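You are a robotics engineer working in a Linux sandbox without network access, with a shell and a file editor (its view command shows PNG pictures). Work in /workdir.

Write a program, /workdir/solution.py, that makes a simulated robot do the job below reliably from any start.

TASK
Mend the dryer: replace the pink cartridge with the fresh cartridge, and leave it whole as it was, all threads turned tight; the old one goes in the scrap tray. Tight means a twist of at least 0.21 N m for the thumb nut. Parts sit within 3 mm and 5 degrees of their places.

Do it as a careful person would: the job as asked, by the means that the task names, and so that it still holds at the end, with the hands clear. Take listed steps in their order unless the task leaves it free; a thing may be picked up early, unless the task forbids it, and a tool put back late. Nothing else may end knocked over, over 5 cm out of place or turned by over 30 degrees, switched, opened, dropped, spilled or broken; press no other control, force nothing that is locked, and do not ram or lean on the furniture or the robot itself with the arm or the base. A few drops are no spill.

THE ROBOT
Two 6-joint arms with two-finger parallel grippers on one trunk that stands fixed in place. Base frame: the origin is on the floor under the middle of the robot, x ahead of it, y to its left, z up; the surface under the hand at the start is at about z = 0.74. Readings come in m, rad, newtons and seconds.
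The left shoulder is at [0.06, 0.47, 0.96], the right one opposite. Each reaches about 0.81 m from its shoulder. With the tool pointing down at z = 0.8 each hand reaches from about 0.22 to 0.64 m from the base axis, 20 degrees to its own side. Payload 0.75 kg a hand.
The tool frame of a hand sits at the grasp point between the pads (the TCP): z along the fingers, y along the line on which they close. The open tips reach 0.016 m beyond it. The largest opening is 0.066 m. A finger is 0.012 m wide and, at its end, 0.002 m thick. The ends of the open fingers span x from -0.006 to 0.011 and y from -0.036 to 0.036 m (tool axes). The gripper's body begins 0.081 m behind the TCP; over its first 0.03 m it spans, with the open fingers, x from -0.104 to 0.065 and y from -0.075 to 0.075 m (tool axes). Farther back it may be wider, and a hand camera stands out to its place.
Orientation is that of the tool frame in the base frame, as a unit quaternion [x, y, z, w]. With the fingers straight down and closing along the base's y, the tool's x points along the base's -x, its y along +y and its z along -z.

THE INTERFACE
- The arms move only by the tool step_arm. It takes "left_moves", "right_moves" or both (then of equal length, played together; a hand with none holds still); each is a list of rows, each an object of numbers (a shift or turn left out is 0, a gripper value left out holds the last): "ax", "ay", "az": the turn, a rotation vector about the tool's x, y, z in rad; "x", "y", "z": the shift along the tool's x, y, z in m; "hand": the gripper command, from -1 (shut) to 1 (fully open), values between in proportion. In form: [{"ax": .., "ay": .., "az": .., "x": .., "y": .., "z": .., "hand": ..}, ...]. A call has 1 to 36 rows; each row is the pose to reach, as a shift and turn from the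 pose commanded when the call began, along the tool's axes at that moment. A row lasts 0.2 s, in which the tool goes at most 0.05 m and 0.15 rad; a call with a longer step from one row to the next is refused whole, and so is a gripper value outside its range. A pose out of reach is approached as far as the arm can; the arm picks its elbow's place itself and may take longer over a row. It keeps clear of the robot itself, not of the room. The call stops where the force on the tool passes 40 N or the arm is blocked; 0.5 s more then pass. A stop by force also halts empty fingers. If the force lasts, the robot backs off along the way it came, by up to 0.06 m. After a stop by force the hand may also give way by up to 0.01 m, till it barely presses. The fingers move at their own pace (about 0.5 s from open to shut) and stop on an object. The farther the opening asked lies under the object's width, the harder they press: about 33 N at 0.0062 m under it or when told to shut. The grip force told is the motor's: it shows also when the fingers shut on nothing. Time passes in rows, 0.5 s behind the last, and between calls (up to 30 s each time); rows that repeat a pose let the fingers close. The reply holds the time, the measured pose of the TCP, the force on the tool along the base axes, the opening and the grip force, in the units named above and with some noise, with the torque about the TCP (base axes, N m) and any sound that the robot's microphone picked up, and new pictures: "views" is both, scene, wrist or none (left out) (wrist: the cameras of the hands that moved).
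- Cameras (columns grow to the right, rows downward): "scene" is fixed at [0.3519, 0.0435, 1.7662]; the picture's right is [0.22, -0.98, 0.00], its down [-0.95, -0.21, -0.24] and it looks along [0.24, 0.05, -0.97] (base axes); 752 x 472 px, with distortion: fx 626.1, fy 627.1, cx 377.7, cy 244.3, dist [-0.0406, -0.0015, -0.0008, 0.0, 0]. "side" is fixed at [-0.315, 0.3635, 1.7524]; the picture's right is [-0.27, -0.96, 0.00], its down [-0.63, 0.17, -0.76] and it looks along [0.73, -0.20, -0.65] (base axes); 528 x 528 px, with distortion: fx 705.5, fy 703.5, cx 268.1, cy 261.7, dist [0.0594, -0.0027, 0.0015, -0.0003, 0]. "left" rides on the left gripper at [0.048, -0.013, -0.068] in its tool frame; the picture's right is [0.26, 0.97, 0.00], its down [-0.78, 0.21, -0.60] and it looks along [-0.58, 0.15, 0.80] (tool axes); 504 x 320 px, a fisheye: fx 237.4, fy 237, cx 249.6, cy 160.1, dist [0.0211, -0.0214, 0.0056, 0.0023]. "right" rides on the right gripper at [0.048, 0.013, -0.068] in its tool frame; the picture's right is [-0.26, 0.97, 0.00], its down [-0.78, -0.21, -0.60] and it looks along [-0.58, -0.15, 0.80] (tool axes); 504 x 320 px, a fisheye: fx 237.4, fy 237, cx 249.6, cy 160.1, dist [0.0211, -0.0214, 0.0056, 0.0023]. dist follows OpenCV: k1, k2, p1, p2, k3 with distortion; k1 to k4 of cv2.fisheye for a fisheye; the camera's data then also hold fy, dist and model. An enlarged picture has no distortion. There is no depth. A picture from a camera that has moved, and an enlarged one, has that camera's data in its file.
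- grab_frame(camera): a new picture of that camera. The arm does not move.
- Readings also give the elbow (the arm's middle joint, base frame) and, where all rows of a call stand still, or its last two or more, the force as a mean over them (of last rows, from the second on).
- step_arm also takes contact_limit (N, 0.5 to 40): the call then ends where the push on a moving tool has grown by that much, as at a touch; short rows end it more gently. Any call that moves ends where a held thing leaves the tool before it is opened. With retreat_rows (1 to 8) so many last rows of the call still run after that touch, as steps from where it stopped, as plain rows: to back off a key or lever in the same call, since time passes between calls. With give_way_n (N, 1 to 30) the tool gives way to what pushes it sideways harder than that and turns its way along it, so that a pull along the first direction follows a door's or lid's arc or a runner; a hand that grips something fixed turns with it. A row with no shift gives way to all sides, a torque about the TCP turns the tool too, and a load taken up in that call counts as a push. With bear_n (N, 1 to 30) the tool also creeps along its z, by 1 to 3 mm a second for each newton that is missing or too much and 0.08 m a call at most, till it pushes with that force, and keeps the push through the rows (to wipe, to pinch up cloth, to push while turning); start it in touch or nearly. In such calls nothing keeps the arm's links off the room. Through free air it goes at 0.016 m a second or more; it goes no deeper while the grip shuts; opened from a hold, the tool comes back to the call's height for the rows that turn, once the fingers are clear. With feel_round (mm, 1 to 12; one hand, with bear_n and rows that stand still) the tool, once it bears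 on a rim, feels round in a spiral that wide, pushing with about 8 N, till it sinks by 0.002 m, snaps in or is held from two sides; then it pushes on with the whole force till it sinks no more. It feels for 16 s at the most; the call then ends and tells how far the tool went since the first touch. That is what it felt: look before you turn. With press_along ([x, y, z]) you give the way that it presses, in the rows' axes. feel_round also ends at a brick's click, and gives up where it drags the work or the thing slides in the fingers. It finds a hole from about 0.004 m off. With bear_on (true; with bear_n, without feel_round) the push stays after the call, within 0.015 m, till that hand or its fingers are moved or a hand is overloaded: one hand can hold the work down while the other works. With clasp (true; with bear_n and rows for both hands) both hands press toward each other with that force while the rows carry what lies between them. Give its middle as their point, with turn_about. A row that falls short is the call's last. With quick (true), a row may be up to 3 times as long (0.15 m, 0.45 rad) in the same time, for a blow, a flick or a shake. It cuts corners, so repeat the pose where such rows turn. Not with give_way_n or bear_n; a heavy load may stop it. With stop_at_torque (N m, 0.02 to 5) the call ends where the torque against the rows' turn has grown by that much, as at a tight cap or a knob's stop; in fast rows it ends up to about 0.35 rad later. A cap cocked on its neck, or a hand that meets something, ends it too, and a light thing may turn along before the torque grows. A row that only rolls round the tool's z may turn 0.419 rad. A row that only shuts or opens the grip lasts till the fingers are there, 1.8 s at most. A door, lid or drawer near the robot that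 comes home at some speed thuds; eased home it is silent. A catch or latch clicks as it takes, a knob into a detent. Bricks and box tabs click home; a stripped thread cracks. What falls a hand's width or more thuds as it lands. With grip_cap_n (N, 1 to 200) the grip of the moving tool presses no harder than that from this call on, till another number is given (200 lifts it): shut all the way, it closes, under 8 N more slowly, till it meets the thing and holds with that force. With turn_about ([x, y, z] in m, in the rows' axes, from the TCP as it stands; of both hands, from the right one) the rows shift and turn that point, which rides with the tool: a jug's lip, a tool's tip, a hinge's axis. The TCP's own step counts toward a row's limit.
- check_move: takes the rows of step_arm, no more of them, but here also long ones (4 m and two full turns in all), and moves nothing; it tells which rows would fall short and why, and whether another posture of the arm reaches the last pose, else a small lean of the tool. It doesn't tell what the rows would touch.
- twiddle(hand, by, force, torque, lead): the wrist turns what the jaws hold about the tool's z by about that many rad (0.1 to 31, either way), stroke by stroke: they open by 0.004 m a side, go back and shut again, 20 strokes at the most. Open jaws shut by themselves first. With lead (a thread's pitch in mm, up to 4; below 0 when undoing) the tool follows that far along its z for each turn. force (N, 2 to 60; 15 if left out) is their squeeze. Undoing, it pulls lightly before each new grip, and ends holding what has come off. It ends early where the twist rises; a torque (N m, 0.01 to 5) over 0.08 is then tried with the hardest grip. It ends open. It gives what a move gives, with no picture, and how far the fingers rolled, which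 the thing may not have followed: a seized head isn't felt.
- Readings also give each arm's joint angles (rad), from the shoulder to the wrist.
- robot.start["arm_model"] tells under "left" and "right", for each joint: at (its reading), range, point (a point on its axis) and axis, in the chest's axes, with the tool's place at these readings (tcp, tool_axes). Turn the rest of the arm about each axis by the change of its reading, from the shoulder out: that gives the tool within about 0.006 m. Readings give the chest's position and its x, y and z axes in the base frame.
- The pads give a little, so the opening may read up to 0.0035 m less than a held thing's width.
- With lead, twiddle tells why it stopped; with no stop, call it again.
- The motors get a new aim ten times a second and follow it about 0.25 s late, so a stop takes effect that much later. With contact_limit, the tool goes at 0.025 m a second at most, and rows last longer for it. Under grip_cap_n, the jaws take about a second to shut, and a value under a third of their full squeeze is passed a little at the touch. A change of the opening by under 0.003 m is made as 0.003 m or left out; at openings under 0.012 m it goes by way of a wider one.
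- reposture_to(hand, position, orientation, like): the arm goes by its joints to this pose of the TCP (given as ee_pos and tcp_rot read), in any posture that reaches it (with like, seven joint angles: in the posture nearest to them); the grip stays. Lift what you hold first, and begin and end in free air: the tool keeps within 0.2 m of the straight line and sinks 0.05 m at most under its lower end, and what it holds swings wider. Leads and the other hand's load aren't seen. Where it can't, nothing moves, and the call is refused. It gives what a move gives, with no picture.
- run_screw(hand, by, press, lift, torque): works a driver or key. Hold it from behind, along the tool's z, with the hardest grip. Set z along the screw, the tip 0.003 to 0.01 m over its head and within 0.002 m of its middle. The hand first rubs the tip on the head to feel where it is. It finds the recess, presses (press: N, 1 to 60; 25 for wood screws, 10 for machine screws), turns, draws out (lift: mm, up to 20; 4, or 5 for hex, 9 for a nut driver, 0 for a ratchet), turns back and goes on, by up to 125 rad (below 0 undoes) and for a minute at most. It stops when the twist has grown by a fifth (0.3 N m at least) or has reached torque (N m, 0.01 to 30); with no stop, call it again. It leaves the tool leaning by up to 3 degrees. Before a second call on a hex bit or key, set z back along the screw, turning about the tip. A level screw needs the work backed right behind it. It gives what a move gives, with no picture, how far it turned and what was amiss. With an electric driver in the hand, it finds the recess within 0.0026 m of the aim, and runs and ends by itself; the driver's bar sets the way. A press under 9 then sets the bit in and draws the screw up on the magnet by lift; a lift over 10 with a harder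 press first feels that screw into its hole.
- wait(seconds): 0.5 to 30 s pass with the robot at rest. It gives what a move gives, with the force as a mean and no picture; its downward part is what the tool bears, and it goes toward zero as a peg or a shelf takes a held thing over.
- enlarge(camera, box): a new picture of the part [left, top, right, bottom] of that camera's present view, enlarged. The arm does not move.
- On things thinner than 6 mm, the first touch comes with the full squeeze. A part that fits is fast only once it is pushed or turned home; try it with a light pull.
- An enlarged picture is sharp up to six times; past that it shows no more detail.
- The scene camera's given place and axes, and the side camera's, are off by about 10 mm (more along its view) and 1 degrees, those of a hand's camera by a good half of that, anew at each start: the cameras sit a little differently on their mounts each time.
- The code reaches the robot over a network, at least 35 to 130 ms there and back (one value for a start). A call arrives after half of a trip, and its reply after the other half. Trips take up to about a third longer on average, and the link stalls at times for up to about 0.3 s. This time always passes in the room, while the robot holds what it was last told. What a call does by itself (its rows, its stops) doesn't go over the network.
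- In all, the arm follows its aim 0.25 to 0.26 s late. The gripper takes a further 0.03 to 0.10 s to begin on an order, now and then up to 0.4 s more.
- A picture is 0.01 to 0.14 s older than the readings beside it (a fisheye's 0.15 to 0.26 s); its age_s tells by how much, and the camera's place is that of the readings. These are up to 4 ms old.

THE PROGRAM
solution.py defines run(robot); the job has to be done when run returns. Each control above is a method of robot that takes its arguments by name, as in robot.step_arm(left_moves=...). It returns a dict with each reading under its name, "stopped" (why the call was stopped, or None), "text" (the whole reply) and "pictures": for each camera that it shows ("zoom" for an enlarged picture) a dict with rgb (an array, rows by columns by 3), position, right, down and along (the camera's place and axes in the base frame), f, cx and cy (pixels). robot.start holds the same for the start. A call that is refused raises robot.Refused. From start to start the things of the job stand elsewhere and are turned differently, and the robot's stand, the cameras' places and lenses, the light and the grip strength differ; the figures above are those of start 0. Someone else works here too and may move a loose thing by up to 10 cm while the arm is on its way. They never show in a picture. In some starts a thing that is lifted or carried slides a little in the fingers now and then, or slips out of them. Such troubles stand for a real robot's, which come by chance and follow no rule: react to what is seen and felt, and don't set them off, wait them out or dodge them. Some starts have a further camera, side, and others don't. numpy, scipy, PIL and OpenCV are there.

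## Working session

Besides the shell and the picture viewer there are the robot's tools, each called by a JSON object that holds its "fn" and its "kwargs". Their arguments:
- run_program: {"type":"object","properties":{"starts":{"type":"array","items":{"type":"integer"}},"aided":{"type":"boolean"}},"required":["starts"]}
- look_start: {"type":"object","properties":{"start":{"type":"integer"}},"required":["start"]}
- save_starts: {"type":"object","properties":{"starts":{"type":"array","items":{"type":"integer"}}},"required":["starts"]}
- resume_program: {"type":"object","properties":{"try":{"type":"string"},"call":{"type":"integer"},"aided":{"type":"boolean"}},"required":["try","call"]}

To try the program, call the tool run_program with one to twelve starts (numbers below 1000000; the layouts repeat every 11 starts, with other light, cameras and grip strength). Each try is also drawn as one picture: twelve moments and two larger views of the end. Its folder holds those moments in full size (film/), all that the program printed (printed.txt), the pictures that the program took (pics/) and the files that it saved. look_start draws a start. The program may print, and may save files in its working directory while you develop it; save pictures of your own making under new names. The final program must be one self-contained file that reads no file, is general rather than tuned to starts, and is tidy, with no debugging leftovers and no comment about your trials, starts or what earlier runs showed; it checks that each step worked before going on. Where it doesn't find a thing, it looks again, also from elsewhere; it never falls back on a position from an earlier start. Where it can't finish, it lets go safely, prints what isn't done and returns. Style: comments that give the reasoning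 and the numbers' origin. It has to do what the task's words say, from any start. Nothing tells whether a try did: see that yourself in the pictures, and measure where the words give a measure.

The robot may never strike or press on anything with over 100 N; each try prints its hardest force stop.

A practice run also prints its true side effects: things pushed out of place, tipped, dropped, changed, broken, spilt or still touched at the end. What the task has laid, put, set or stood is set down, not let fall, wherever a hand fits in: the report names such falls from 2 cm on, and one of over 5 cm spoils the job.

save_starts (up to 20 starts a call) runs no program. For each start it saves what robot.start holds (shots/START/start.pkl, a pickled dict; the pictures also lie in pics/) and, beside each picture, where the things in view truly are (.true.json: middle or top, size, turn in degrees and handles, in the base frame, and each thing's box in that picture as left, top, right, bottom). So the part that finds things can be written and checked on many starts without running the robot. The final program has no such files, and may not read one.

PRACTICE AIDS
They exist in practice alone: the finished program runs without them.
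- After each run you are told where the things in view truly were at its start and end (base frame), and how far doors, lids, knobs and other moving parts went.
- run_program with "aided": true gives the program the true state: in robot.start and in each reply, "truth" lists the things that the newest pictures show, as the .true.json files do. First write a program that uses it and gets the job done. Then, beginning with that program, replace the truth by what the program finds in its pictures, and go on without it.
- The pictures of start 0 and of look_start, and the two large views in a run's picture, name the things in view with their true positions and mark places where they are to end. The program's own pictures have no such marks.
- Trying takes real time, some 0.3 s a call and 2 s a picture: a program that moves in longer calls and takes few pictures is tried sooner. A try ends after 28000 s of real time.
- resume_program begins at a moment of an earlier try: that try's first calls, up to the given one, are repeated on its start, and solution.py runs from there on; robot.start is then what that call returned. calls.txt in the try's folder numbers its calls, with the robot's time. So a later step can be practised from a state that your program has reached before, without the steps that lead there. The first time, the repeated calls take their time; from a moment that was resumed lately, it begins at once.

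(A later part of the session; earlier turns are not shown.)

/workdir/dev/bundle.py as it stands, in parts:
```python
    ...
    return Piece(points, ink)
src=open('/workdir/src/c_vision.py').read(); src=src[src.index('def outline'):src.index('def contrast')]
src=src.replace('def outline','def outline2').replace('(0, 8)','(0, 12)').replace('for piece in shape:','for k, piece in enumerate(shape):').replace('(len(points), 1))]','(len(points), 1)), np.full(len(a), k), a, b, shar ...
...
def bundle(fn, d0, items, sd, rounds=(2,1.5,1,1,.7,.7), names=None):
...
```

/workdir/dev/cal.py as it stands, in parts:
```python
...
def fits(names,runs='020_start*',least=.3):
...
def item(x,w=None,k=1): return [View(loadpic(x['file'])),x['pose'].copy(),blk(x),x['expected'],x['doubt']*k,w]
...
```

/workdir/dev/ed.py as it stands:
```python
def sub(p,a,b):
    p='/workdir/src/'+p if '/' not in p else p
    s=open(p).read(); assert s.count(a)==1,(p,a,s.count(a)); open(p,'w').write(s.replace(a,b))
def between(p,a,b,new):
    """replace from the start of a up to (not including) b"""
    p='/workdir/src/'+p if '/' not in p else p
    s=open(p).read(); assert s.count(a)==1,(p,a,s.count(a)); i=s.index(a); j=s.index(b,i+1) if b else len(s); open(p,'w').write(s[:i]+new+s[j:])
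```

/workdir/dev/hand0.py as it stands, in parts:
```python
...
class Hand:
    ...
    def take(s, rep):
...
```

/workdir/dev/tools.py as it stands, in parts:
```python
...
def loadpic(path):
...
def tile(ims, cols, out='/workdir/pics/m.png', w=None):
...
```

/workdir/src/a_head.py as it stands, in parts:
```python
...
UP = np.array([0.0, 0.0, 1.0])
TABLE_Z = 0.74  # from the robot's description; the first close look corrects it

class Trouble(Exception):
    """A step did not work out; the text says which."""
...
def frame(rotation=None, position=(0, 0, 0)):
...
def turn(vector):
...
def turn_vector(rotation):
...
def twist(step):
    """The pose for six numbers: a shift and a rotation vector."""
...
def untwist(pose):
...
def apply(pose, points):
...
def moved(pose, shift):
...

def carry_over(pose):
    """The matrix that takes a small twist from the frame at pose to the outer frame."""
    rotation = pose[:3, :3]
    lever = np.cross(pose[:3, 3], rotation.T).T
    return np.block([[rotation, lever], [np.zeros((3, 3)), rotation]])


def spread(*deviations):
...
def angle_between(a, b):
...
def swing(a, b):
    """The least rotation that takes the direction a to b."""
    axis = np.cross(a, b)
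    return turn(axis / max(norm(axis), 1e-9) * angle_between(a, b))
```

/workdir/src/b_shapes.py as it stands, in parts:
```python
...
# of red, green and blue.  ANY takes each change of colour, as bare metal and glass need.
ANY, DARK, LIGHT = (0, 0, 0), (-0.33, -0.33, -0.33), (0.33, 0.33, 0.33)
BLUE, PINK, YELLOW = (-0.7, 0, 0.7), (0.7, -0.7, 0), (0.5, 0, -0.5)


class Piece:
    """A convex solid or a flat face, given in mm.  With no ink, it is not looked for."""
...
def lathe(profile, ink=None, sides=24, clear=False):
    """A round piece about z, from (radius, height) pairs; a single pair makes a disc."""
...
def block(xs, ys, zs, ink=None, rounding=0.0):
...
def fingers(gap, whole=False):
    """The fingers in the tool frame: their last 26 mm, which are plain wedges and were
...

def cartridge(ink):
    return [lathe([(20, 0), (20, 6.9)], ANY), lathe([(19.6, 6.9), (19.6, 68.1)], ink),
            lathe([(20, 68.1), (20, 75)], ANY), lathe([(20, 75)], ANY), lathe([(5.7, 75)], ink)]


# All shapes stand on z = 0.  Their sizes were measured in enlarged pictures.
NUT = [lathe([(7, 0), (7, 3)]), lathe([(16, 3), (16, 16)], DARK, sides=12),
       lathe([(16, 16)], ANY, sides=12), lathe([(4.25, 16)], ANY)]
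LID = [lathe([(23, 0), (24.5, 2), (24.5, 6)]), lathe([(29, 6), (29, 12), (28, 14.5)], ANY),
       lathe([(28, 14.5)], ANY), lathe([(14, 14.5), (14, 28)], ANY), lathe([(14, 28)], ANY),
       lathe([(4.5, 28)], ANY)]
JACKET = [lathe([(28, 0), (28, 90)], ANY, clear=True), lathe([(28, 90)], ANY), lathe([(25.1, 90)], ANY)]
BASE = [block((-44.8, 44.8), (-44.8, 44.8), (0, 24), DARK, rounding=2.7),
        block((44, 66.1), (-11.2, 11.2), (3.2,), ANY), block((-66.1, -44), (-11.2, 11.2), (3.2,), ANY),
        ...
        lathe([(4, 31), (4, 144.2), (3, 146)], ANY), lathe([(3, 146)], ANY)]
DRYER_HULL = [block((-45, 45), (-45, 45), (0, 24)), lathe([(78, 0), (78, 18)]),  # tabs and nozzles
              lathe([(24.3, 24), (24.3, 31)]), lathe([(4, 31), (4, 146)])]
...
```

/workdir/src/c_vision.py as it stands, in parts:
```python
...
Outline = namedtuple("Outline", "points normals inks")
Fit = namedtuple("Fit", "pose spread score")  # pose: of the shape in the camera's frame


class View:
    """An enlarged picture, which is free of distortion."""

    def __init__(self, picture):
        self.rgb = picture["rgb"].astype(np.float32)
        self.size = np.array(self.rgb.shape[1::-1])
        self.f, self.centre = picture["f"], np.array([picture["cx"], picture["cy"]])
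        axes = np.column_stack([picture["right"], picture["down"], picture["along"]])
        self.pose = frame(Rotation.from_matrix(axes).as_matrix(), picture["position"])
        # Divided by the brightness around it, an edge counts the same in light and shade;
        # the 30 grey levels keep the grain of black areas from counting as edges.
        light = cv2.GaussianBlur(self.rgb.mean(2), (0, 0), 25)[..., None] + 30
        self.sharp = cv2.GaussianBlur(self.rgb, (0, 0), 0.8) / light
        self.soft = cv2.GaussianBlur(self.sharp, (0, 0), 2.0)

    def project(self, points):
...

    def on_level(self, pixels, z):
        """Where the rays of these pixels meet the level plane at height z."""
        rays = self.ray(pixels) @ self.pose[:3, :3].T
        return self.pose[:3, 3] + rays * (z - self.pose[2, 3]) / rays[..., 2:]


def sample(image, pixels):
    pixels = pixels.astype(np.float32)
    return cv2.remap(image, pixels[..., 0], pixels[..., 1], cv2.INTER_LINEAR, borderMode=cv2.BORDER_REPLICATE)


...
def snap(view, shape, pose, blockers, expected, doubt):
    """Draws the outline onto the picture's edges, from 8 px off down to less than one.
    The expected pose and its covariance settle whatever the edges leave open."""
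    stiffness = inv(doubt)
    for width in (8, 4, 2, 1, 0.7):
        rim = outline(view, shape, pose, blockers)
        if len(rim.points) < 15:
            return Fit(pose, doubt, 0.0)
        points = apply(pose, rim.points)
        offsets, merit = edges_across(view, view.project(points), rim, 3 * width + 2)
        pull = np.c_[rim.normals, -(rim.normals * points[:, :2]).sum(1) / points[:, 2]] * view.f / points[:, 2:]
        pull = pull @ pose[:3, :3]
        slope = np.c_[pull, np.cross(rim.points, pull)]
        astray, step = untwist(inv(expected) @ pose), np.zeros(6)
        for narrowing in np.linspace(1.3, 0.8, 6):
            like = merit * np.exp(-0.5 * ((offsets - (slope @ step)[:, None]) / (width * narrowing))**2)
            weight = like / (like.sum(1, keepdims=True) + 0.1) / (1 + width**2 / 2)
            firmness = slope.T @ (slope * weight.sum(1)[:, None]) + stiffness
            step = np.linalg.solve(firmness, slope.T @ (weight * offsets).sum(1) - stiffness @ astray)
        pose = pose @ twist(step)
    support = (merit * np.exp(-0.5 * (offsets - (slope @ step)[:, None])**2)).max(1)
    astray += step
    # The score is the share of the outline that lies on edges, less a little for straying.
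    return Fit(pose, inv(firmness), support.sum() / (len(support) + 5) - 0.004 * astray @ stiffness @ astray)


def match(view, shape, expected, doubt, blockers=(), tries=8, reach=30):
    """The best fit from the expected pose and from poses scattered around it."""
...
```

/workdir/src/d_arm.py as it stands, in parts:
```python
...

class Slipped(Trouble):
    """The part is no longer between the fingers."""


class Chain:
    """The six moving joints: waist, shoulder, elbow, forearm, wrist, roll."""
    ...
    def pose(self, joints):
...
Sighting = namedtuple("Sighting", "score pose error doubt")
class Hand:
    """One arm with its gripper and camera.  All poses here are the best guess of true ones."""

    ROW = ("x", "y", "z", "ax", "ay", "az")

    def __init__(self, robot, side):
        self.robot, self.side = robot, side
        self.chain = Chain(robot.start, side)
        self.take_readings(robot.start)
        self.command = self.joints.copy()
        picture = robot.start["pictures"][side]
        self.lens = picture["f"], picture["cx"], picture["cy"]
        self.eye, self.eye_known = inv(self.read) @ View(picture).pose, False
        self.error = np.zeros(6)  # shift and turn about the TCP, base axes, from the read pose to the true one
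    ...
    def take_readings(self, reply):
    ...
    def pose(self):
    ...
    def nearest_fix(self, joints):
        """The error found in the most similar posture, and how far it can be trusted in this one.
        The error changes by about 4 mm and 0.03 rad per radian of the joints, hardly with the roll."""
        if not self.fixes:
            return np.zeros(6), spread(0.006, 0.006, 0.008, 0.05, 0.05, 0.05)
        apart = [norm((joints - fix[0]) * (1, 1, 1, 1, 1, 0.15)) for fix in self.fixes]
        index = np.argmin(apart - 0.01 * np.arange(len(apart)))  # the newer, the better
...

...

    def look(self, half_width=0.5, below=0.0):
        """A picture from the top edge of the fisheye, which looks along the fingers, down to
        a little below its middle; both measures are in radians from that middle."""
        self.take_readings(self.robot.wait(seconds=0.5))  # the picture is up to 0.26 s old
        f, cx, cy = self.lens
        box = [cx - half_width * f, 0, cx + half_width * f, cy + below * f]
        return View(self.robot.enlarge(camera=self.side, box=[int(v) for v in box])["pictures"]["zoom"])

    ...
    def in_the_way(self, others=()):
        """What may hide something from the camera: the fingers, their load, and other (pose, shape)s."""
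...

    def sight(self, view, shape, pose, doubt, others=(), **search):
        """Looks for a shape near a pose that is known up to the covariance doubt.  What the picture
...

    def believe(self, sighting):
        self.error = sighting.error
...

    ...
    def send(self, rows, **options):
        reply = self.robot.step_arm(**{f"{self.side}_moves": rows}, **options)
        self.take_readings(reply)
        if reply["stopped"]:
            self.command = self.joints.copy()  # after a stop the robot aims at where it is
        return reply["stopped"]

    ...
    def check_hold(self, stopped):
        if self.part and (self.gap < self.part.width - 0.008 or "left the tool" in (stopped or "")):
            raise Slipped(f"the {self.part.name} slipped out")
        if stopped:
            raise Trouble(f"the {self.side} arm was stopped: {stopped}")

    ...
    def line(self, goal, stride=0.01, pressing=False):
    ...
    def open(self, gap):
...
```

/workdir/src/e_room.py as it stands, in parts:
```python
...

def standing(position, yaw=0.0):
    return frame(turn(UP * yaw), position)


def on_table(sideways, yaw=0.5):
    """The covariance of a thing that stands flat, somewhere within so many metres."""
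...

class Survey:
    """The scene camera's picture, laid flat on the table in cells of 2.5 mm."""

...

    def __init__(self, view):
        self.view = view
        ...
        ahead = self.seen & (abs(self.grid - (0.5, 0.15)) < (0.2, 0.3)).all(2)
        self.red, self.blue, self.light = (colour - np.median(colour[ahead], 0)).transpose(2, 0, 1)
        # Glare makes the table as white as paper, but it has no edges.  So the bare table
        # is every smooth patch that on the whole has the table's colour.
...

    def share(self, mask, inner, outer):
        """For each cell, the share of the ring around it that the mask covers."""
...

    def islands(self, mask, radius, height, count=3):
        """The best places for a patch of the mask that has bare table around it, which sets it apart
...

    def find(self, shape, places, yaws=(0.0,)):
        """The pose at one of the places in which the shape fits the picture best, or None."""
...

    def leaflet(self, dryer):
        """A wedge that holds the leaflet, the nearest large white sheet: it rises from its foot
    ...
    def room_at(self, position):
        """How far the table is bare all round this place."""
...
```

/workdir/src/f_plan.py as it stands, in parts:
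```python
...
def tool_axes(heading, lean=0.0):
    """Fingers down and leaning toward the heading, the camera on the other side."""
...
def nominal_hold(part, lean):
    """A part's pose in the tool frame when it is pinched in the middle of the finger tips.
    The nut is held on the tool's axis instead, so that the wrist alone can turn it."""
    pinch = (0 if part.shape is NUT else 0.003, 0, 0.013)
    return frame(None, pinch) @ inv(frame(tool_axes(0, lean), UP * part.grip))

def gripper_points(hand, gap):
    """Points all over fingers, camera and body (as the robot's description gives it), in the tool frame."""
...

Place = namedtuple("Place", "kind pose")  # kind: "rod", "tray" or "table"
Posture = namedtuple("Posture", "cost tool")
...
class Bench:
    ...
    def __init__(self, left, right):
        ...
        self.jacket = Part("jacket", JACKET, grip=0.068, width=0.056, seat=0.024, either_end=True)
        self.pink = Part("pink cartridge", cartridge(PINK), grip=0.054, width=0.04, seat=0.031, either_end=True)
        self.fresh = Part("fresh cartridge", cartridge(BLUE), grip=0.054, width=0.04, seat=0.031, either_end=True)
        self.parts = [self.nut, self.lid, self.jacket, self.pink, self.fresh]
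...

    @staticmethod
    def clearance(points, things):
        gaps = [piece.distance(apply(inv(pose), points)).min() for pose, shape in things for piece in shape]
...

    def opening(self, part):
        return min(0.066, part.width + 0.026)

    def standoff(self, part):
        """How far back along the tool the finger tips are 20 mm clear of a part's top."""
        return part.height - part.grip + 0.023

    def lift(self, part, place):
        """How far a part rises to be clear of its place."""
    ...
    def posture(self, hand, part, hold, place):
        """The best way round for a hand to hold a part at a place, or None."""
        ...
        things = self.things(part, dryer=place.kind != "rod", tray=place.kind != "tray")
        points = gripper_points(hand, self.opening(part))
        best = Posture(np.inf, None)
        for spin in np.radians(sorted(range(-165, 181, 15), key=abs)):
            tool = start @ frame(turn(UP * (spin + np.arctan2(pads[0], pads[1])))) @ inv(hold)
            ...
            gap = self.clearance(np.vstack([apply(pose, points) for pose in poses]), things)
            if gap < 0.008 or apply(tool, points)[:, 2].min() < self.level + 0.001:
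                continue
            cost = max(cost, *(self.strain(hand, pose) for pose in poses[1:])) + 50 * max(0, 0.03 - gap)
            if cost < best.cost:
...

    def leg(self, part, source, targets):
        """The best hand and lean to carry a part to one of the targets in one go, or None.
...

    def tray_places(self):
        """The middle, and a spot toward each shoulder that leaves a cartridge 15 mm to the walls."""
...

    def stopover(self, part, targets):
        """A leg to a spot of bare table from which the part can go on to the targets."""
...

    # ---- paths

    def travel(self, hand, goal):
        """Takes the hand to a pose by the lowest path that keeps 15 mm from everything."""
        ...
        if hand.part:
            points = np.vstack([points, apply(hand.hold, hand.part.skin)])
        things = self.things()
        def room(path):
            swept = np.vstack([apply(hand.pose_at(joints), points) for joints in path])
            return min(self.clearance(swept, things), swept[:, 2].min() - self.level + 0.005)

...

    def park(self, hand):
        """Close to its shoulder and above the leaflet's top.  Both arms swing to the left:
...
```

View /workdir/pics/m.png

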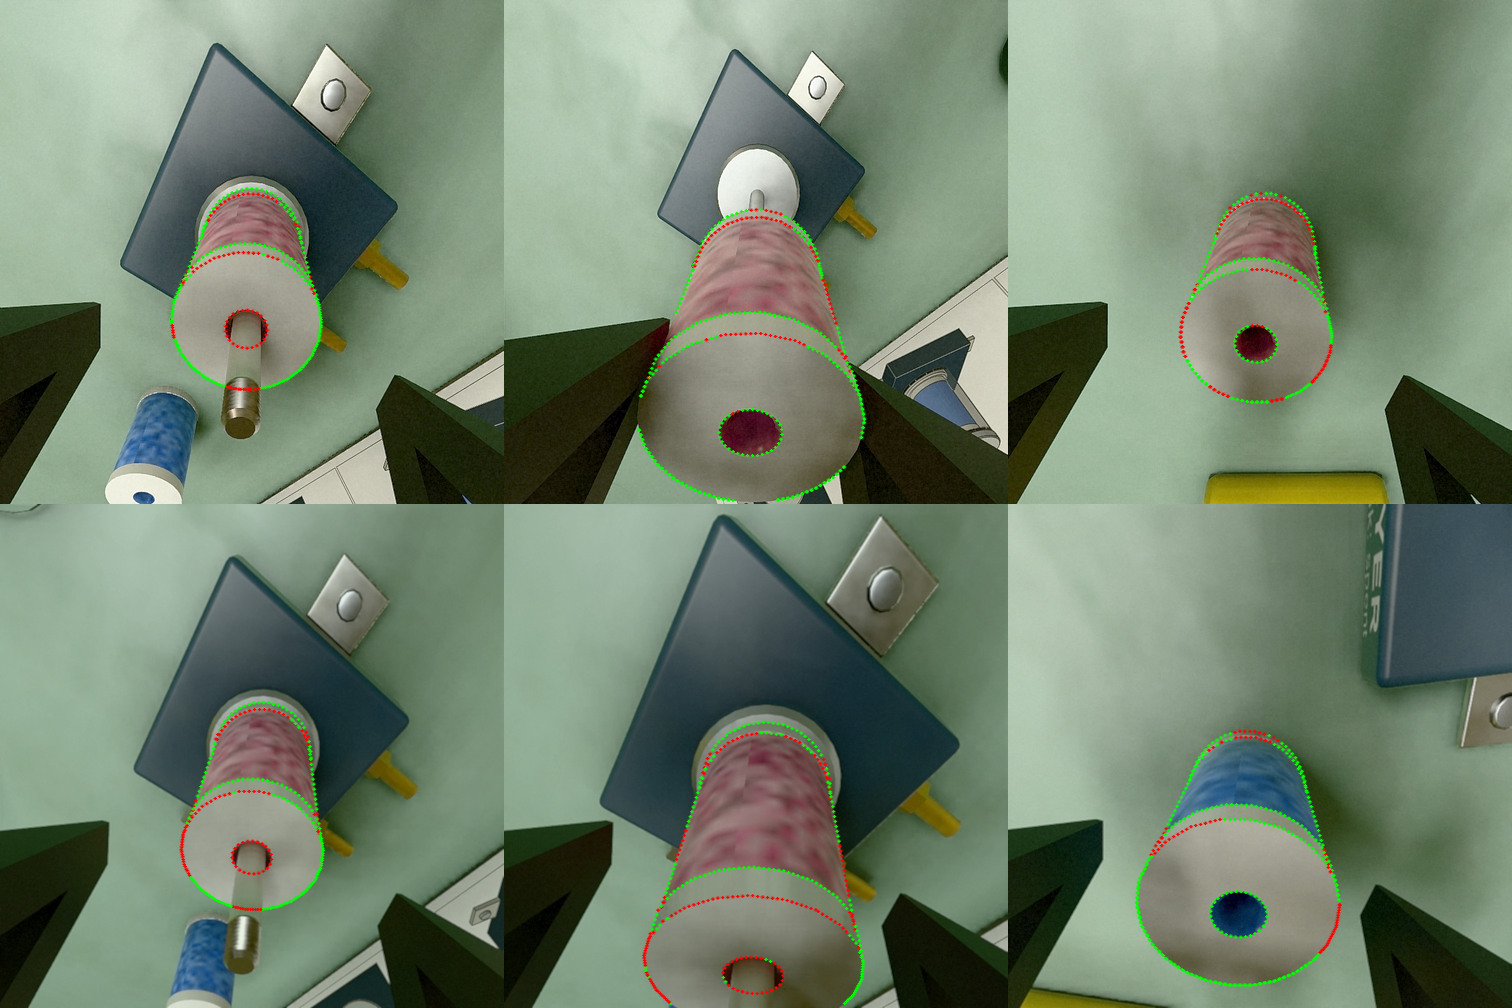

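```bash
cd /workdir/dev && cat > t20.py <<'E'
from cal import *
X=fits(['pink','fresh']); its=[item(x) for x in X]
def sh(ink,hole): return [lathe([(20.4,0),(20.4,7)],ANY),lathe([(20,7),(20,67.8)],ink),lathe([(20.4,67.8),(20.4,74.8)],ANY),lathe([(20.4,74.8)],ANY),lathe([(5.75,74.8)],hole)]
for lab,p,b,h in (('pure',PINK,BLUE,None),('any',ANY,ANY,ANY),('mixed',(0.2,-0.8,-0.3),(-0.7,-0.4,0.2),DARK),('anydark',ANY,ANY,DARK)):
    r=[];z=[]
    for x,i in zip(X,its):
        ink=p if x['name']=='pink' else b
        f=snap(i[0],sh(ink,h or ink),i[1],i[2],i[3],i[4]); r.append(f.score); z.append(untwist(inv(i[3])@f.pose)[2]*1e3)
    print(lab,np.round(r,2)); print('   ',np.round(z,1))
X=[x for x in fits(['lid']) ]; its=[item(x) for x in X]; print(np.round([x['score'] for x in X],2))
def fn(d,w):
    R,z0,z1,r2,z2,rb,H,rh=d
    return [lathe([(23,0),(24.5,2),(24.5,6)]),lathe([(R,z0),(R,z1),(r2,z2)],ANY),lathe([(r2,z2)],ANY),lathe([(rb,z2),(rb,H)],ANY),lathe([(rb,H)],ANY),lathe([(rh,H)],ANY)]
bundle(fn,[29,6,12,28,14.5,14,28,4.5],its,[.5,.5,1,1,.5,.5,.5,.5])
X=[x for x in fits(['jacket']) ]; its=[item(x) for x in X]; print(np.round([x['score'] for x in X],2))
def fn(d,w):
    R,H,r=d
    return [lathe([(R,0),(R,H)],ANY,clear=True),lathe([(R,H)],ANY),lathe([(r,H)],ANY)]
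bundle(fn,[28,90,25.1],its,[.5,1,.5])
X=[x for x in fits(['nut']) ]; its=[item(x) for x in X]; print(np.round([x['score'] for x in X],2))
def fn(d,w):
    R,z0,H,r=d
    return [lathe([(7,0),(7,3)]),lathe([(R,z0),(R,H)],DARK,sides=12),lathe([(R,H)],ANY,sides=12),lathe([(r,H)],ANY)]
bundle(fn,[16,3,16,4.25],its,[.5,1,1,.5])
E
python3 t20.py
```

```text
pure [0.48 0.42 0.52 0.52 0.58 0.35 0.35 0.34 0.5  0.51 0.4  0.46 0.47 0.59 0.6  0.54 0.53 0.53 0.46 0.39 0.28]
    [ 0.5 -1.1 -0.5 -0.7 -0.8  0.6  0.9 -1.  -0.6 -0.7  2.2  1.3 -2.7 -0.1 -0.9 -0.9 -0.9 -0.9  0.8  0.8 -0.6]
any [0.5  0.51 0.6  0.59 0.64 0.44 0.44 0.42 0.58 0.6  0.5  0.52 0.52 0.62 0.63 0.59 0.6  0.6  0.55 0.48 0.4 ]
    [ 0.6 -1.1 -0.5 -0.7 -0.8  0.5  0.9 -1.  -0.6 -0.7  2.2  1.3 -2.7 -0.1 -0.9 -0.9 -0.9 -0.9  0.8  0.8 -0.6]
mixed [0.52 0.45 0.53 0.53 0.59 0.4  0.37 0.35 0.52 0.52 0.4  0.47 0.48 0.55 0.57 0.58 0.55 0.55 0.51 0.42 0.33]
    [ 0.5 -1.1 -0.4 -0.7 -0.8  0.5  0.9 -1.  -0.6 -0.7  1.8  1.3 -2.7 -0.1 -0.9 -0.9 -0.9 -0.9  0.8  0.7 -0.6]
anydark [0.56 0.51 0.6  0.59 0.63 0.44 0.44 0.42 0.58 0.59 0.49 0.51 0.51 0.61 0.62 0.58 0.59 0.59 0.54 0.48 0.4 ]
    [ 0.5 -1.1 -0.5 -0.7 -0.8  0.5  0.8 -1.  -0.6 -0.7  2.2  1.3 -2.7 -0.1 -0.9 -0.9 -0.9 -0.9  0.8  0.8 -0.6]
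[0.51 0.52 0.54 0.53 0.52 0.48 0.39 0.46 0.48 0.59 0.49 0.53 0.56 0.56 0.5  0.47 0.39 0.46 0.46 0.46 0.52 0.48 0.46 0.43 0.49 0.45 0.45 0.45 0.43 0.42 0.5  0.49 0.41
 0.39 0.45 0.5 ]
dims [29.09  6.12 12.32 28.04 14.43 14.02 27.91  4.55] 
 sd  [0.1  0.28 0.27 0.09 0.25 0.05 0.23 0.02] 
 scores [0.51 0.53 0.55 0.54 0.53 0.49 0.41 0.48 0.49 0.59 0.51 0.54 0.57 0.58 0.51 0.48 0.41 0.47 0.46 0.47 0.54 0.49 0.47 0.43 0.49 0.46 0.46 0.46 0.44 0.44 0.5  0.49 0.42
 0.4  0.46 0.51] 
 pieces {1: np.float64(0.49), 2: np.float64(0.58), 3: np.float64(0.35), 4: np.float64(0.43), 5: np.float64(0.55)}
[0.53 0.57 0.5  0.53 0.58 0.5  0.56 0.53 0.46 0.48 0.48 0.46 0.37 0.34 0.46 0.45 0.49 0.46 0.47 0.35 0.41 0.47 0.46 0.48 0.5 ]
dims [27.82 90.26 24.92] 
 sd  [0.06 0.21 0.06] 
 scores [0.54 0.59 0.52 0.55 0.59 0.49 0.57 0.52 0.46 0.51 0.48 0.47 0.37 0.34 0.47 0.47 0.5  0.46 0.46 0.42 0.42 0.48 0.46 0.48 0.5 ] 
 pieces {0: np.float64(0.49), 1: np.float64(0.63), 2: np.float64(0.34)}
[0.72 0.67 0.62 0.65 0.68 0.66 0.63 0.62 0.56 0.36 0.69 0.65 0.61 0.65 0.66 0.67 0.56 0.56 0.56 0.62 0.63 0.56 0.54 0.53 0.54 0.62 0.57 0.55 0.52 0.54 0.65 0.61 0.59
 0.49 0.53]
dims [16.11  3.52 15.67  4.33] 
 sd  [0.09 0.54 0.51 0.03] 
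 scores [0.76 0.72 0.66 0.7  0.7  0.7  0.7  0.67 0.6  0.46 0.72 0.7  0.66 0.69 0.69 0.71 0.61 0.6  0.61 0.65 0.65 0.61 0.59 0.58 0.58 0.65 0.63 0.59 0.56 0.56 0.69 0.66 0.63
 0.52 0.55] 
 pieces {1: np.float64(0.72), 2: np.float64(0.66), 3: np.float64(0.28)}
```

```bash
cd /workdir/dev && python3 - <<'E'
from ed import *
between('b_shapes.py','def cartridge(ink):','# All shapes stand','')
sub('b_shapes.py','''JACKET = [lathe([(28, 0), (28, 90)], ANY, clear=True), lathe([(28, 90)], ANY), lathe([(25.1, 90)], ANY)]
''','''JACKET = [lathe([(27.8, 0), (27.8, 90)], ANY, clear=True), lathe([(27.8, 90)], ANY), lathe([(24.9, 90)], ANY)]
CARTRIDGE = [lathe([(20.4, 0), (20.4, 7)], ANY), lathe([(20, 7), (20, 68)], ANY),
             lathe([(20.4, 68), (20.4, 75)], ANY), lathe([(20.4, 75)], ANY), lathe([(5.75, 75)], ANY)]
''')
sub('b_shapes.py','''ANY, DARK, LIGHT = (0, 0, 0), (-0.33, -0.33, -0.33), (0.33, 0.33, 0.33)
BLUE, PINK, YELLOW = (-0.7, 0, 0.7), (0.7, -0.7, 0), (0.5, 0, -0.5)
''','''ANY, DARK, YELLOW = (0, 0, 0), (-0.33, -0.33, -0.33), (0.5, 0, -0.5)
''')
sub('c_vision.py','''    # The score is the share of the outline that lies on edges, less a little for straying.
    return Fit(pose, inv(firmness), support.sum() / (len(support) + 5) - 0.004 * astray @ stiffness @ astray)
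''','''    # The score is the share of the outline that lies on edges, less a little for straying
    # and a lot for straying by more than four deviations.
    strayed = astray @ stiffness @ astray
    return Fit(pose, inv(firmness), support.sum() / (len(support) + 5) - 0.004 * strayed - 0.015 * max(0, strayed - 16))
''')
E
sed -i 's/cartridge(PINK)/CARTRIDGE/; s/cartridge(BLUE)/CARTRIDGE/' ../src/f_plan.py
cat > t21.py <<'E'
from cal import *
rng=np.random.default_rng(1)
SH=dict(nut=NUT,lid=LID,jacket=JACKET,pink=CARTRIDGE,fresh=CARTRIDGE)
for name in sys.argv[1:]:
  X=[x for x in fits([name]) if not x['held'] and x['doubt'][3,3]>0.012**2]
  for x in X:
    V,truth,bl=item(x)[:3]
    if x['score']<.37 and name=='nut': truth=match(V,NUT,x['expected'],spread(.004,.004,.004,.01,.01,.5),bl).pose
    else: truth=snap(V,SH[name],truth,bl,x['expected'],x['doubt']).pose
    D=x['doubt'].copy(); row=''
    for cap in (1,.02):
        s=np.ones(6); s[3:5]=np.minimum(1,cap/np.sqrt(np.diag(D)[3:5])); D2=D*np.outer(s,s); r=[]
        for k in range(6):
            e=truth@twist(np.linalg.cholesky(D)@rng.normal(size=6)*1.2); f=match(V,SH[name],e,D2,bl)
            g=UP*(.006 if name=='nut' else .02 if name=='lid' else .06)
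            r.append((f.score,norm(apply(inv(truth)@f.pose,g)[:2])*1e3,np.degrees(angle_between(f.pose[:3,2],truth[:3,2]))))
        r=np.array(r); row+='  | min %.2f  side %.1f  tilt %.1f'%(r[:,0].min(),r[:,1].max(),r[:,2].max())
    print(name,x['run'][-6:],x['n'],'%.2f sd %.3f'%(x['score'],D[3,3]**.5),row,flush=True)
E
(python3 t21.py nut lid > o1.txt & python3 t21.py jacket pink fresh > o2.txt; wait); cat o1.txt o2.txt
```

```text
nut start0 114 0.68 sd 0.034   | min 0.60  side 0.0  tilt 0.3  | min 0.63  side 0.1  tilt 0.4
nut start1 128 0.36 sd 0.051   | min 0.32  side 0.9  tilt 13.4  | min 0.36  side 0.3  tilt 6.7
nut start2 114 0.66 sd 0.043   | min 0.62  side 0.1  tilt 0.4  | min 0.05  side 28.8  tilt 6.8
nut start4 98 0.62 sd 0.040   | min 0.34  side 0.7  tilt 11.4  | min 0.13  side 3.0  tilt 8.1
nut start4 375 0.63 sd 0.013   | min 0.60  side 0.1  tilt 0.6  | min 0.58  side 0.1  tilt 0.7
nut start4 379 0.56 sd 0.014   | min 0.53  side 0.1  tilt 0.4  | min 0.51  side 0.1  tilt 0.3
nut start5 106 0.54 sd 0.039   | min 0.49  side 0.1  tilt 0.5  | min 0.26  side 0.3  tilt 1.9
nut start6 113 0.53 sd 0.028   | min 0.47  side 0.1  tilt 0.4  | min 0.49  side 0.1  tilt 0.9
lid start0 150 0.48 sd 0.026   | min 0.42  side 0.0  tilt 0.1  | min 0.22  side 0.0  tilt 0.2
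lid start2 148 0.47 sd 0.026   | min 0.42  side 0.0  tilt 0.1  | min 0.04  side 11.0  tilt 3.9
lid start4 133 0.48 sd 0.026   | min 0.45  side 0.0  tilt 0.1  | min 0.42  side 0.0  tilt 0.1
lid start4 371 0.43 sd 0.030   | min 0.38  side 0.0  tilt 0.1  | min 0.19  side 0.0  tilt 0.1
lid start5 141 0.39 sd 0.030   | min 0.05  side 9.7  tilt 4.0  | min 0.34  side 0.0  tilt 0.2
jacket start0 180 0.58 sd 0.033   | min 0.52  side 0.0  tilt 0.0  | min 0.54  side 0.0  tilt 0.1
jacket start4 164 0.37 sd 0.027   | min 0.34  side 0.0  tilt 0.1  | min 0.01  side 0.1  tilt 0.3
jacket start4 264 0.46 sd 0.013   | min 0.42  side 0.0  tilt 0.0  | min 0.38  side 0.0  tilt 0.0
jacket start4 316 0.35 sd 0.030   | min 0.34  side 0.3  tilt 0.7  | min 0.19  side 2.2  tilt 3.4
jacket start5 172 0.50 sd 0.025   | min 0.45  side 0.0  tilt 0.0  | min 0.44  side 0.0  tilt 0.0
pink start0 210 0.35 sd 0.021   | min 0.40  side 0.0  tilt 0.0  | min 0.39  side 0.0  tilt 0.0
pink start4 192 0.39 sd 0.046   | min 0.45  side 0.0  tilt 0.0  | min -0.11  side 3.5  tilt 5.7
fresh start4 195 0.45 sd 0.018   | min 0.46  side 0.0  tilt 0.1  | min 0.48  side 0.0  tilt 0.0
fresh start4 201 0.47 sd 0.012   | min 0.46  side 0.0  tilt 0.0  | min 0.44  side 0.0  tilt 0.0
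fresh start4 257 0.46 sd 0.030   | min 0.47  side 0.5  tilt 1.7  | min 0.21  side 0.0  tilt 0.1
```

```bash
cd /workdir/dev && cat > t22.py <<'E'
from cal import *
X=[x for x in fits(['base'],'020_start4') ]; print([(x['n'],round(x['score'],2)) for x in X])
ims=[]
for x in [X[0],[x for x in X if x['n']==212][0]]:
    V=View(loadpic(x['file'])); P=x['pose']
    for z in (0.012,):
        g=(np.dstack(np.indices((440,440)))-220)*0.0004; g=np.dstack([g[...,1],-g[...,0],np.full((440,440),z)])
        im=(255*(sample(V.rgb,V.project(apply(P,g)))/255)**.7).astype(np.uint8)
        for k in range(-80,81,20):
            c=int(220+k/.4); cv2.line(im,(c,0),(c,439),(255,255,255),1); cv2.line(im,(0,c),(439,c),(255,255,255),1)
        ims.append(im)
    print(apply(inv(P),np.zeros(3))*1e3)
tile(ims,2)
E
python3 t22.py
```

```text
[(12, np.float64(0.65)), (19, np.float64(0.62)), (102, np.float64(0.65)), (109, np.float64(0.61)), (137, np.float64(0.63)), (142, np.float64(0.63)), (167, np.float64(0.52)), (174, np.float64(0.53)), (212, np.float64(0.67)), (223, np.float64(0.65)), (227, np.float64(0.66)), (257, np.float64(0.59)), (274, np.float64(0.65)), (280, np.float64(0.7)), (284, np.float64(0.69)), (316, np.float64(0.58)), (331, np.float64(0.53)), (341, np.float64(0.66)), (345, np.float64(0.66)), (371, np.float64(0.65)), (392, np.float64(0.48)), (402, np.float64(0.55)), (416, np.float64(0.51))]
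[ 42.11  27.42 256.06]
[ 51.57 -18.86 292.63]
```

View /workdir/pics/m.png

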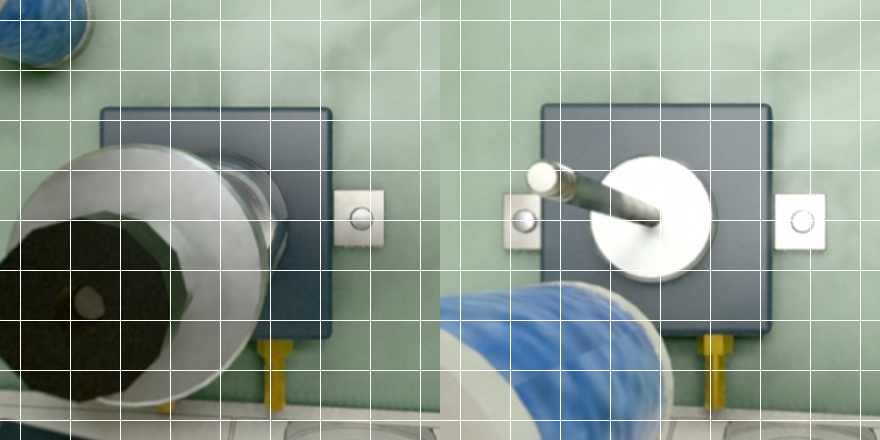

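```bash
cd /workdir && cp -r src dev/src_v1 && cd dev && python3 - <<'E'
from ed import *
sub('a_head.py','TABLE_Z = 0.74  # from the robot\'s description; the first close look corrects it','TABLE_Z = 0.74  # from the robot\'s description')
sub('a_head.py','''def carry_over(pose):''','''def standing(position, yaw=0.0):
    return frame(turn(UP * yaw), position)


def carry_over(pose):''')
sub('a_head.py','''    return turn(axis / max(norm(axis), 1e-9) * angle_between(a, b))
''','''    return turn(axis / max(norm(axis), 1e-9) * angle_between(a, b))


def carried(pose, before, after):
    """A pose moved along with a round part, whose turn about its own axis does not matter."""
    rotation = swing(before[:3, 2], after[:3, 2])
    return frame(rotation @ pose[:3, :3], after[:3, 3] + rotation @ (pose[:3, 3] - before[:3, 3]))
''')
between('b_shapes.py','DRYER_HULL =',None,'''DRYER_HULL = [block((-45, 45), (-45, 45), (0, 24)), block((-66, 66), (-11, 11), (0, 7)),  # base and tabs
              block((-29, 29), (45, 76), (0, 19)),                                        # nozzles
              lathe([(24.3, 24), (24.3, 31)]), lathe([(4, 31), (4, 146)])]
TRAY = [block((-65, 65), (-60, 60), (0, 35), YELLOW, rounding=3)]
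ROD_TOP, TRAY_FLOOR = 0.146, 0.004

# How far a part may be from where it is believed to be: shifts and turns about its middle, base axes.
SEEN_CLOSE = spread(0.002, 0.002, 0.001, 0.005, 0.005, 0.03)
SEEN_FROM_AFAR = spread(0.008, 0.008, 0.001, 0.005, 0.005, 0.08)
ON_THE_ROD = spread(0.0012, 0.0012, 0.004, 0.015, 0.015, 0.03)
LEANING = spread(0.008, 0.008, 0.006, 0.15, 0.15, 0.15)


class Part:
    """A loose, round part.  seat is the height of its foot on the dryer; rests are the tilts
    in which it can lie on a table; pinches tell at what height of it the fingers take it
    and how wide it is there, right way up and upside down."""

    def __init__(self, name, shape, seat, rests, pinches, underside=()):
        self.name, self.upper, self.underside, self.seat = name, shape, list(underside), seat
        self.rests, self.pinches, self.either_end = np.radians(rests), pinches, max(rests) < 180
        self.hull = [Piece(piece.points * 1000) for piece in shape if piece.faces is not None]
        self.skin = np.vstack([piece.points for piece in self.hull])
        self.radius, self.height = norm(self.skin[:, :2], axis=1).max(), self.skin[:, 2].max()
        self.pose, self.doubt = None, SEEN_FROM_AFAR  # in the base frame, as last seen
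        self.on_rod = self.lost = False
        self.refuted = []  # poses in which a close look has not found it

    def shape(self, pose=None):
        return self.upper + self.underside * int((self.pose if pose is None else pose)[2, 2] < 0.5)

    @property
    def grip(self):
        return self.pinches[-int(self.pose[2, 2] < 0.5)][0]

    @property
    def width(self):
        return self.pinches[-int(self.pose[2, 2] < 0.5)][1]

    def middle(self, pose=None):
        return apply(self.pose if pose is None else pose, UP * self.height / 2)

    def own_doubt(self, pose, doubt):
        """A doubt in the part's own frame, with the turn about its axis left open."""
        into = carry_over(inv(pose) @ frame(None, self.middle(pose)))
        return into @ doubt @ into.T + spread(0, 0, 0, 0, 0, 0.5)

    def resting(self, spot, tilt=0.0, heading=0.0):
        """The pose with its middle over the spot and its lowest point at the spot's height."""
        pose = frame(turn(UP * heading) @ turn([0, tilt, 0]))
        return moved(pose, spot - np.r_[self.middle(pose)[:2], apply(pose, self.skin)[:, 2].min()])


''')
sub('b_shapes.py','''LID = [''','''NUT_UNDERSIDE = [lathe([(7, 0)], ANY), lathe([(4.25, 0)], ANY), lathe([(16, 3)], ANY, sides=12)]
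LID = [''')
sub('b_shapes.py','''JACKET = [''','''LID_UNDERSIDE = [lathe([(23, 0)], ANY), lathe([(4.5, 0)], ANY), lathe([(29, 6)], ANY)]
JACKET = [''')

# ---- arm
between('d_arm.py','    def sight(self, view','    def believe','''    def sight(self, view, shape, pose, doubt, others=(), tells_tilt=True, **search):
        """Looks for a shape near a pose that is known up to the covariance doubt.  What the picture
        shows amiss is shared out between the thing and the hand by how unsure each one is."""
        expected = inv(self.camera) @ pose
        effect = -carry_over(inv(pose) @ frame(None, self.pose[:3, 3]))
        own = self.nearest_fix(self.joints)[1]
        for slop in (0, 1):  # the second time, as if the hand were as unsure as at the start
            own = own + slop * self.UNKNOWN
            both = doubt + effect @ own @ effect.T
            fit = match(view, shape, expected, both, self.in_the_way(others), **search)
            if fit.score > SEEN:
                break
            search = {"tries": 32, "reach": 45}
        if not tells_tilt:
            top = frame(None, shape[-1].points.mean(0))
            level = frame(expected[:3, :3], (fit.pose @ top)[:3, 3])
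            fit = Fit(carried(fit.pose, fit.pose @ top, level), both, fit.score)
        pose = pose @ twist(doubt @ inv(both) @ untwist(inv(expected) @ fit.pose))
        tool = pose @ inv(fit.pose) @ inv(self.eye)
        gain = own @ effect.T @ inv(both)
        error = np.r_[tool[:3, 3] - self.read[:3, 3], turn_vector(tool[:3, :3] @ self.read[:3, :3].T)]
        return Sighting(fit.score, pose, error, own - gain @ (both - fit.spread) @ gain.T)

''')
sub('d_arm.py','''    ROW = ("x", "y", "z", "ax", "ay", "az")
''','''    ROW = ("x", "y", "z", "ax", "ay", "az")
    UNKNOWN = spread(0.006, 0.006, 0.008, 0.05, 0.05, 0.05)  # the readings' error, as the description gives it
''')
sub('d_arm.py','return np.zeros(6), spread(0.006, 0.006, 0.008, 0.05, 0.05, 0.05)','return np.zeros(6), self.UNKNOWN')
sub('d_arm.py','''class Slipped(Trouble):
    """The part is no longer between the fingers."""


''','')
sub('d_arm.py','''            raise Slipped(f"the {self.part.name} slipped out")
''','''            name, self.part = self.part.name, None
            raise Trouble(f"the {name} slipped out")
''')
sub('d_arm.py','''        reply = self.robot.step_arm(**{f"{self.side}_moves": rows}, **options)
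''','''        try:
            reply = self.robot.step_arm(**{f"{self.side}_moves": rows}, **options)
        except self.robot.Refused as refusal:
            raise Trouble(f"a move of the {self.side} arm was refused: {refusal}") from None
''')
sub('d_arm.py','''    def look(self, half_width=0.5, below=0.0):
        """A picture from the top edge of the fisheye, which looks along the fingers, down to
        a little below its middle; both measures are in radians from that middle."""
        self.take_readings(self.robot.wait(seconds=0.5))  # the picture is up to 0.26 s old
''','''    def look(self, half_width=0.5, below=0.0):
        """A picture from the top edge of the fisheye, which looks along the fingers, down to
        a little below its middle; both measures are in radians from that middle."""
        self.take_readings(self.robot.wait(seconds=0.5))  # the picture is up to 0.26 s old
        self.check_hold(None)
''')
sub('c_vision.py','''Fit = namedtuple("Fit", "pose spread score")  # pose: of the shape in the camera's frame
''','''Fit = namedtuple("Fit", "pose spread score")  # pose: of the shape in the camera's frame
SEEN = 0.28  # the least score that counts as found: true fits get 0.35 to 0.7, a bare table under 0.1
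''')
sub('c_vision.py','''    def __init__(self, picture):
        self.rgb = picture["rgb"].astype(np.float32)
''','''    def __init__(self, picture, pose=None):
        self.rgb = picture["rgb"].astype(np.float32)
''')
sub('c_vision.py','''        self.pose = frame(Rotation.from_matrix(axes).as_matrix(), picture["position"])
''','''        self.pose = frame(Rotation.from_matrix(axes).as_matrix(), picture["position"]) if pose is None else pose
''')
between('c_vision.py','    def on_level(','def sample','''
''')

# ---- room
between('e_room.py','def standing(','class Survey','')
sub('e_room.py','''"""The scene camera's picture, laid flat on the table in cells of 2.5 mm."""''','''"""A picture from above, laid flat on the table in cells of 2.5 mm."""''')
sub('e_room.py','''        self.red, self.blue, self.light = (colour - np.median(colour[ahead], 0)).transpose(2, 0, 1)
''','''        self.colour = colour - np.median(colour[ahead if ahead.any() else self.seen], 0)
        self.red, self.blue, self.light = self.colour.transpose(2, 0, 1)
        self.yellow = self.seen & (self.blue < -0.5)
''')
between('e_room.py','    def islands(','    def find(','''    def changes(self, earlier):
        """Where the picture differs from an earlier one by more than grain and soft shadows do."""
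        step = cv2.GaussianBlur((self.colour - earlier.colour) * (1, 1, 0.4), (0, 0), 1.0)
        return (norm(step, axis=2) > 0.1) & earlier.seen

    def islands(self, mask, radius, height, count=3, apart=True):
        """The best places for a patch of the mask, as foot points of things that show it at this height.
        If apart, it must have bare table around it, unlike the drawings on the leaflet."""
        mask = mask & self.seen
        merit = self.share(mask, 0, radius) - self.share(mask, radius + 0.02, radius + 0.045)
        merit *= self.share(self.bare, radius + 0.025, radius + 0.05)**2 if apart else 0.1
        places = []
        while len(places) < count and merit.max() > 0.01:
            spot = self.grid[np.unravel_index(merit.argmax(), self.CELLS)]
            merit[norm(self.grid - spot, axis=2) < radius + 0.02] = 0
            eye = self.view.pose[:3, 3]
            places.append(np.r_[spot + (eye[:2] - spot) * height / (eye[2] - TABLE_Z), TABLE_Z])
        return places

''')
E
cat > /tmp/new_f.py <<'E'
from ed import *
f='f_plan.py'
sub(f,'(0 if part.shape is NUT else 0.003, 0, 0.013)','(0 if part.upper is NUT else 0.003, 0, 0.013)')
between(f,'Place = namedtuple','    @staticmethod\n    def clearance','''Place = namedtuple("Place", "kind pose")  # kind: "rod", "tray", "table", or "fallen" for all else
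Posture = namedtuple("Posture", "cost tool")
Grip = namedtuple("Grip", "cost hand lean hold source")
Leg = namedtuple("Leg", "cost grip place")


class Bench:
    """What stands where, and how the hands can get at it."""

    TRUNK = [block((-300, 200), (-600, 600), (700, 930))]  # the plate that the shoulders stand on
    OVER_ROD = ROD_TOP + 0.012  # a part's foot passes this high, so that a small slide does not snag it

    def __init__(self, left, right):
        self.left, self.right = self.hands = left, right
        self.nut = Part("nut", NUT, 0.1355, (0, 90, 180), [(0.006, 0.0315), (0.0095, 0.0315)], NUT_UNDERSIDE)
        self.lid = Part("lid", LID, 0.108, (0, 136, 180), [(0.02, 0.028), (0.01, 0.058)], LID_UNDERSIDE)
        self.jacket = Part("jacket", JACKET, 0.024, (0, 90), [(0.068, 0.056)])
        self.pink = Part("pink cartridge", CARTRIDGE, 0.031, (0, 90), [(0.054, 0.04)])
        self.fresh = Part("fresh cartridge", CARTRIDGE, 0.031, (0, 90), [(0.054, 0.04)])
        self.parts = [self.nut, self.lid, self.jacket, self.pink, self.fresh]
        self.survey = self.dryer = self.tray = None
        self.leaflet = []

    def seat(self, part):
        return Place("rod", moved(self.dryer, UP * part.seat))

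    def place_of(self, part):
        if part.on_rod:
            return Place("rod", part.pose)
        if (abs(apply(inv(self.tray), part.middle())[:2]) < (0.06, 0.055)).all():
            return Place("tray", part.pose)
        stands = part.pose[2, 2] > 0.99 and part.pose[2, 3] < TABLE_Z + 0.008
        return Place("table" if stands else "fallen", part.pose)

    def things(self, but=None, dryer=True, tray=True):
        """The (pose, solid shape) of all that stands about, but for one part and what the hands hold."""
        found = [(part.pose, part.hull) for part in self.parts if part.pose is not None and not part.lost
                 and part not in (but, self.left.part, self.right.part) and (dryer or not part.on_rod)]
        if dryer and self.dryer is not None:
            found.append((self.dryer, DRYER_HULL))
        if tray and self.tray is not None:
            found.append((self.tray, TRAY))
        return found + [(np.eye(4), self.leaflet), (np.eye(4), self.TRUNK)]

''')
between(f,'    def opening(','    def lift(','''    def opening(self, part):
        return min(0.066, part.width + 0.026)

    def standoff(self, part):
        """How far back along the tool the finger tips are 20 mm clear of a part."""
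        return 0.023 + (part.height - part.grip if part.pose[2, 2] > 0.9 else part.radius + 0.01)

''')
sub(f,'''        points = gripper_points(hand, self.opening(part))
        best = Posture''','''        points = gripper_points(hand, self.opening(part))
        floor = min(TABLE_Z, apply(place.pose, part.skin)[:, 2].min())
        best = Posture''')
sub(f,'''if gap < 0.008 or apply(tool, points)[:, 2].min() < self.level + 0.001:''','''if gap < 0.004 or apply(tool, points)[:, 2].min() < floor + 0.001:''')
sub(f,'''+ 50 * max(0, 0.03 - gap)''','''+ 50 * max(0, 0.03 - gap) + 5 * (gap < 0.008)''')
between(f,'    def leg(','    def tray_places','''    def grips(self, part, source, for_rod):
        """The ways to take a part from a place, the straighter ones first.  On the rod the tool stays
        nearly upright, or its camera would not see the dryer.  A part that lies over is taken aslant,
        so that a swing of the hand from one side to the other rights it."""
        sources = [source]
        if source.kind == "rod" or for_rod:
            leans = [0] if part is self.nut else [0, 5, 10]
        elif source.pose[2, 2] > 0.99:
            leans = [0, 15, 25, 35, 45, 55]
        else:
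            leans = [sign * lean for lean in (0, 20, 35, 42, 48, 55, 90, 105, 122, 130) for sign in (1, -1)][1:]
            if part.either_end:
                sources.append(Place(source.kind, source.pose @ twist([0, 0, part.height, np.pi, 0, 0])))
        for lean, hand, source in itertools.product(np.radians(leans), self.hands, sources):
            hold = nominal_hold(part, lean)
            if take := self.posture(hand, part, hold, source):
                yield Grip(take.cost + 1.5 * abs(lean) + 0.3 * (hand is self.right), hand, lean, hold, source)

    def leg(self, part, grips, targets):
        """The best way to carry a part to one of the targets in one go, or None."""
        best = None
        for grip in grips:
            if best and best.cost <= 1.5 * abs(grip.lean):
                break
            for rank, target in enumerate(targets):
                price = grip.cost + 0.1 * rank
                give = (not best or price < best.cost) and self.posture(grip.hand, part, grip.hold, target)
                if give and (not best or price + give.cost < best.cost):
                    best = Leg(price + give.cost, grip, target)
        return best

    def direct(self, part, source, targets):
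        return self.leg(part, self.grips(part, source, targets[0].kind == "rod"), targets)

''')
between(f,'    def stopover(','    # ---- paths','''    def free_spots(self, part, near, target):
        """Spots of bare table with their price, the handiest first and each 30 mm from those before."""
        spots = np.array([(x, y, TABLE_Z) for x in np.arange(0.26, 0.8, 0.02) for y in np.arange(-0.5, 0.8, 0.02)])

        def apart(position):
            return norm((spots - position)[:, :2], axis=1)

        room = np.array([self.survey.room_at(spot) for spot in spots])
        nearest = np.min([apart(pose[:3, 3]) - 0.05 * (shape is TRAY) for pose, shape in self.things(part)[:-2]], 0)
        cost = apart(near) + apart(target.pose[:3, 3])
        cost += 8 * (0.13 - nearest).clip(0) + 4 * (0.08 - room).clip(0) + 6 * (0.35 - spots[:, 0]).clip(0)
        if target.kind == "rod" and part is not self.fresh:  # keep out of the cartridges' way
            cost += sum(2 * (0.25 - apart(busy[:3, 3])).clip(0) for busy in (self.tray, self.fresh.pose))
        if target.kind == "rod" or part.on_rod:  # upright, a hand gets 0.59 m from its shoulder
            cost[np.minimum(*(apart(hand.chain.shoulder) for hand in self.hands)) > 0.58] = np.inf
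        cost[(nearest < 0.085) | (room < part.radius + 0.025)] = np.inf
        while np.isfinite(cost).any():
            spot, price = spots[cost.argmin()], cost.min()
            cost[apart(spot) < 0.03] = np.inf
            yield spot, price

    def stopover(self, part, grips, targets):
        """A leg to a spot of bare table from which the part can go on to the targets, or None."""
        found = []
        for spot, price in itertools.islice(self.free_spots(part, part.middle(), targets[0]), 60):
            place = Place("table", standing(spot))
            there = self.leg(part, grips, [place])
            if there and (onward := self.direct(part, place, targets)):
                found.append(there._replace(cost=there.cost + onward.cost + 4 * price))
            if len(found) == 3:
                break
        return min(found, key=lambda leg: leg.cost, default=None)

    def tumble(self, part, grips, targets):
        """A leg that turns a fallen part as far as one swing of the hand can, or None.  It is laid on its
        side in a way that suits the next grip; the lid, from 72 degrees on, tips upright by itself."""
        tilt = np.radians(72 if part is self.lid else 90)
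        for spot, _ in itertools.islice(self.free_spots(part, part.middle(), targets[0]), 12):
            for heading in np.arange(8) * np.pi / 4:
                place = Place("fallen", part.resting(spot, tilt, heading))
                there = self.leg(part, grips, [place])
                if there and (part is self.lid or self.direct(part, place, [Place("table", standing(spot))])):
                    return there
        return None

    def plan(self, part, goal):
        """The next leg of a part's way to the "table", the "tray" or the "rod"."""
        source = self.place_of(part)
        targets = self.tray_places() if goal == "tray" else [self.seat(part)]
        if goal != "table" and (leg := self.direct(part, source, targets)):
            return leg
        grips = list(self.grips(part, source, False))
        if leg := self.stopover(part, grips, targets) or source.pose[2, 2] < 0.5 and self.tumble(part, grips, targets):
            return leg
        raise Trouble(f"no hand can take the {part.name} where it has to go")

''')
sub(f,'swept[:, 2].min() - self.level + 0.005','swept[:, 2].min() - TABLE_Z + 0.005')
sub(f,'apply(hand.hold, hand.part.skin)])','apply(hand.hold, hand.part.skin[::3])])')
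between(f,'    def park(',None,'''    def hover(self, hand, heading=0.5, reach=0.3):
        """Takes the hand above the leaflet's top.  As it stands, this parks it close to its shoulder and
        swung to the left: that takes the left hand off the work and the right one away from the wall."""
        position = hand.chain.shoulder + (reach * np.cos(heading), reach * np.sin(heading), 0.11)
        if norm(hand.pose[:3, 3] - position) > 0.04:
            self.travel(hand, frame(tool_axes(heading), position))


''')
E
cp /tmp/new_f.py t23.py && python3 t23.py
```

```text
(no output)
```

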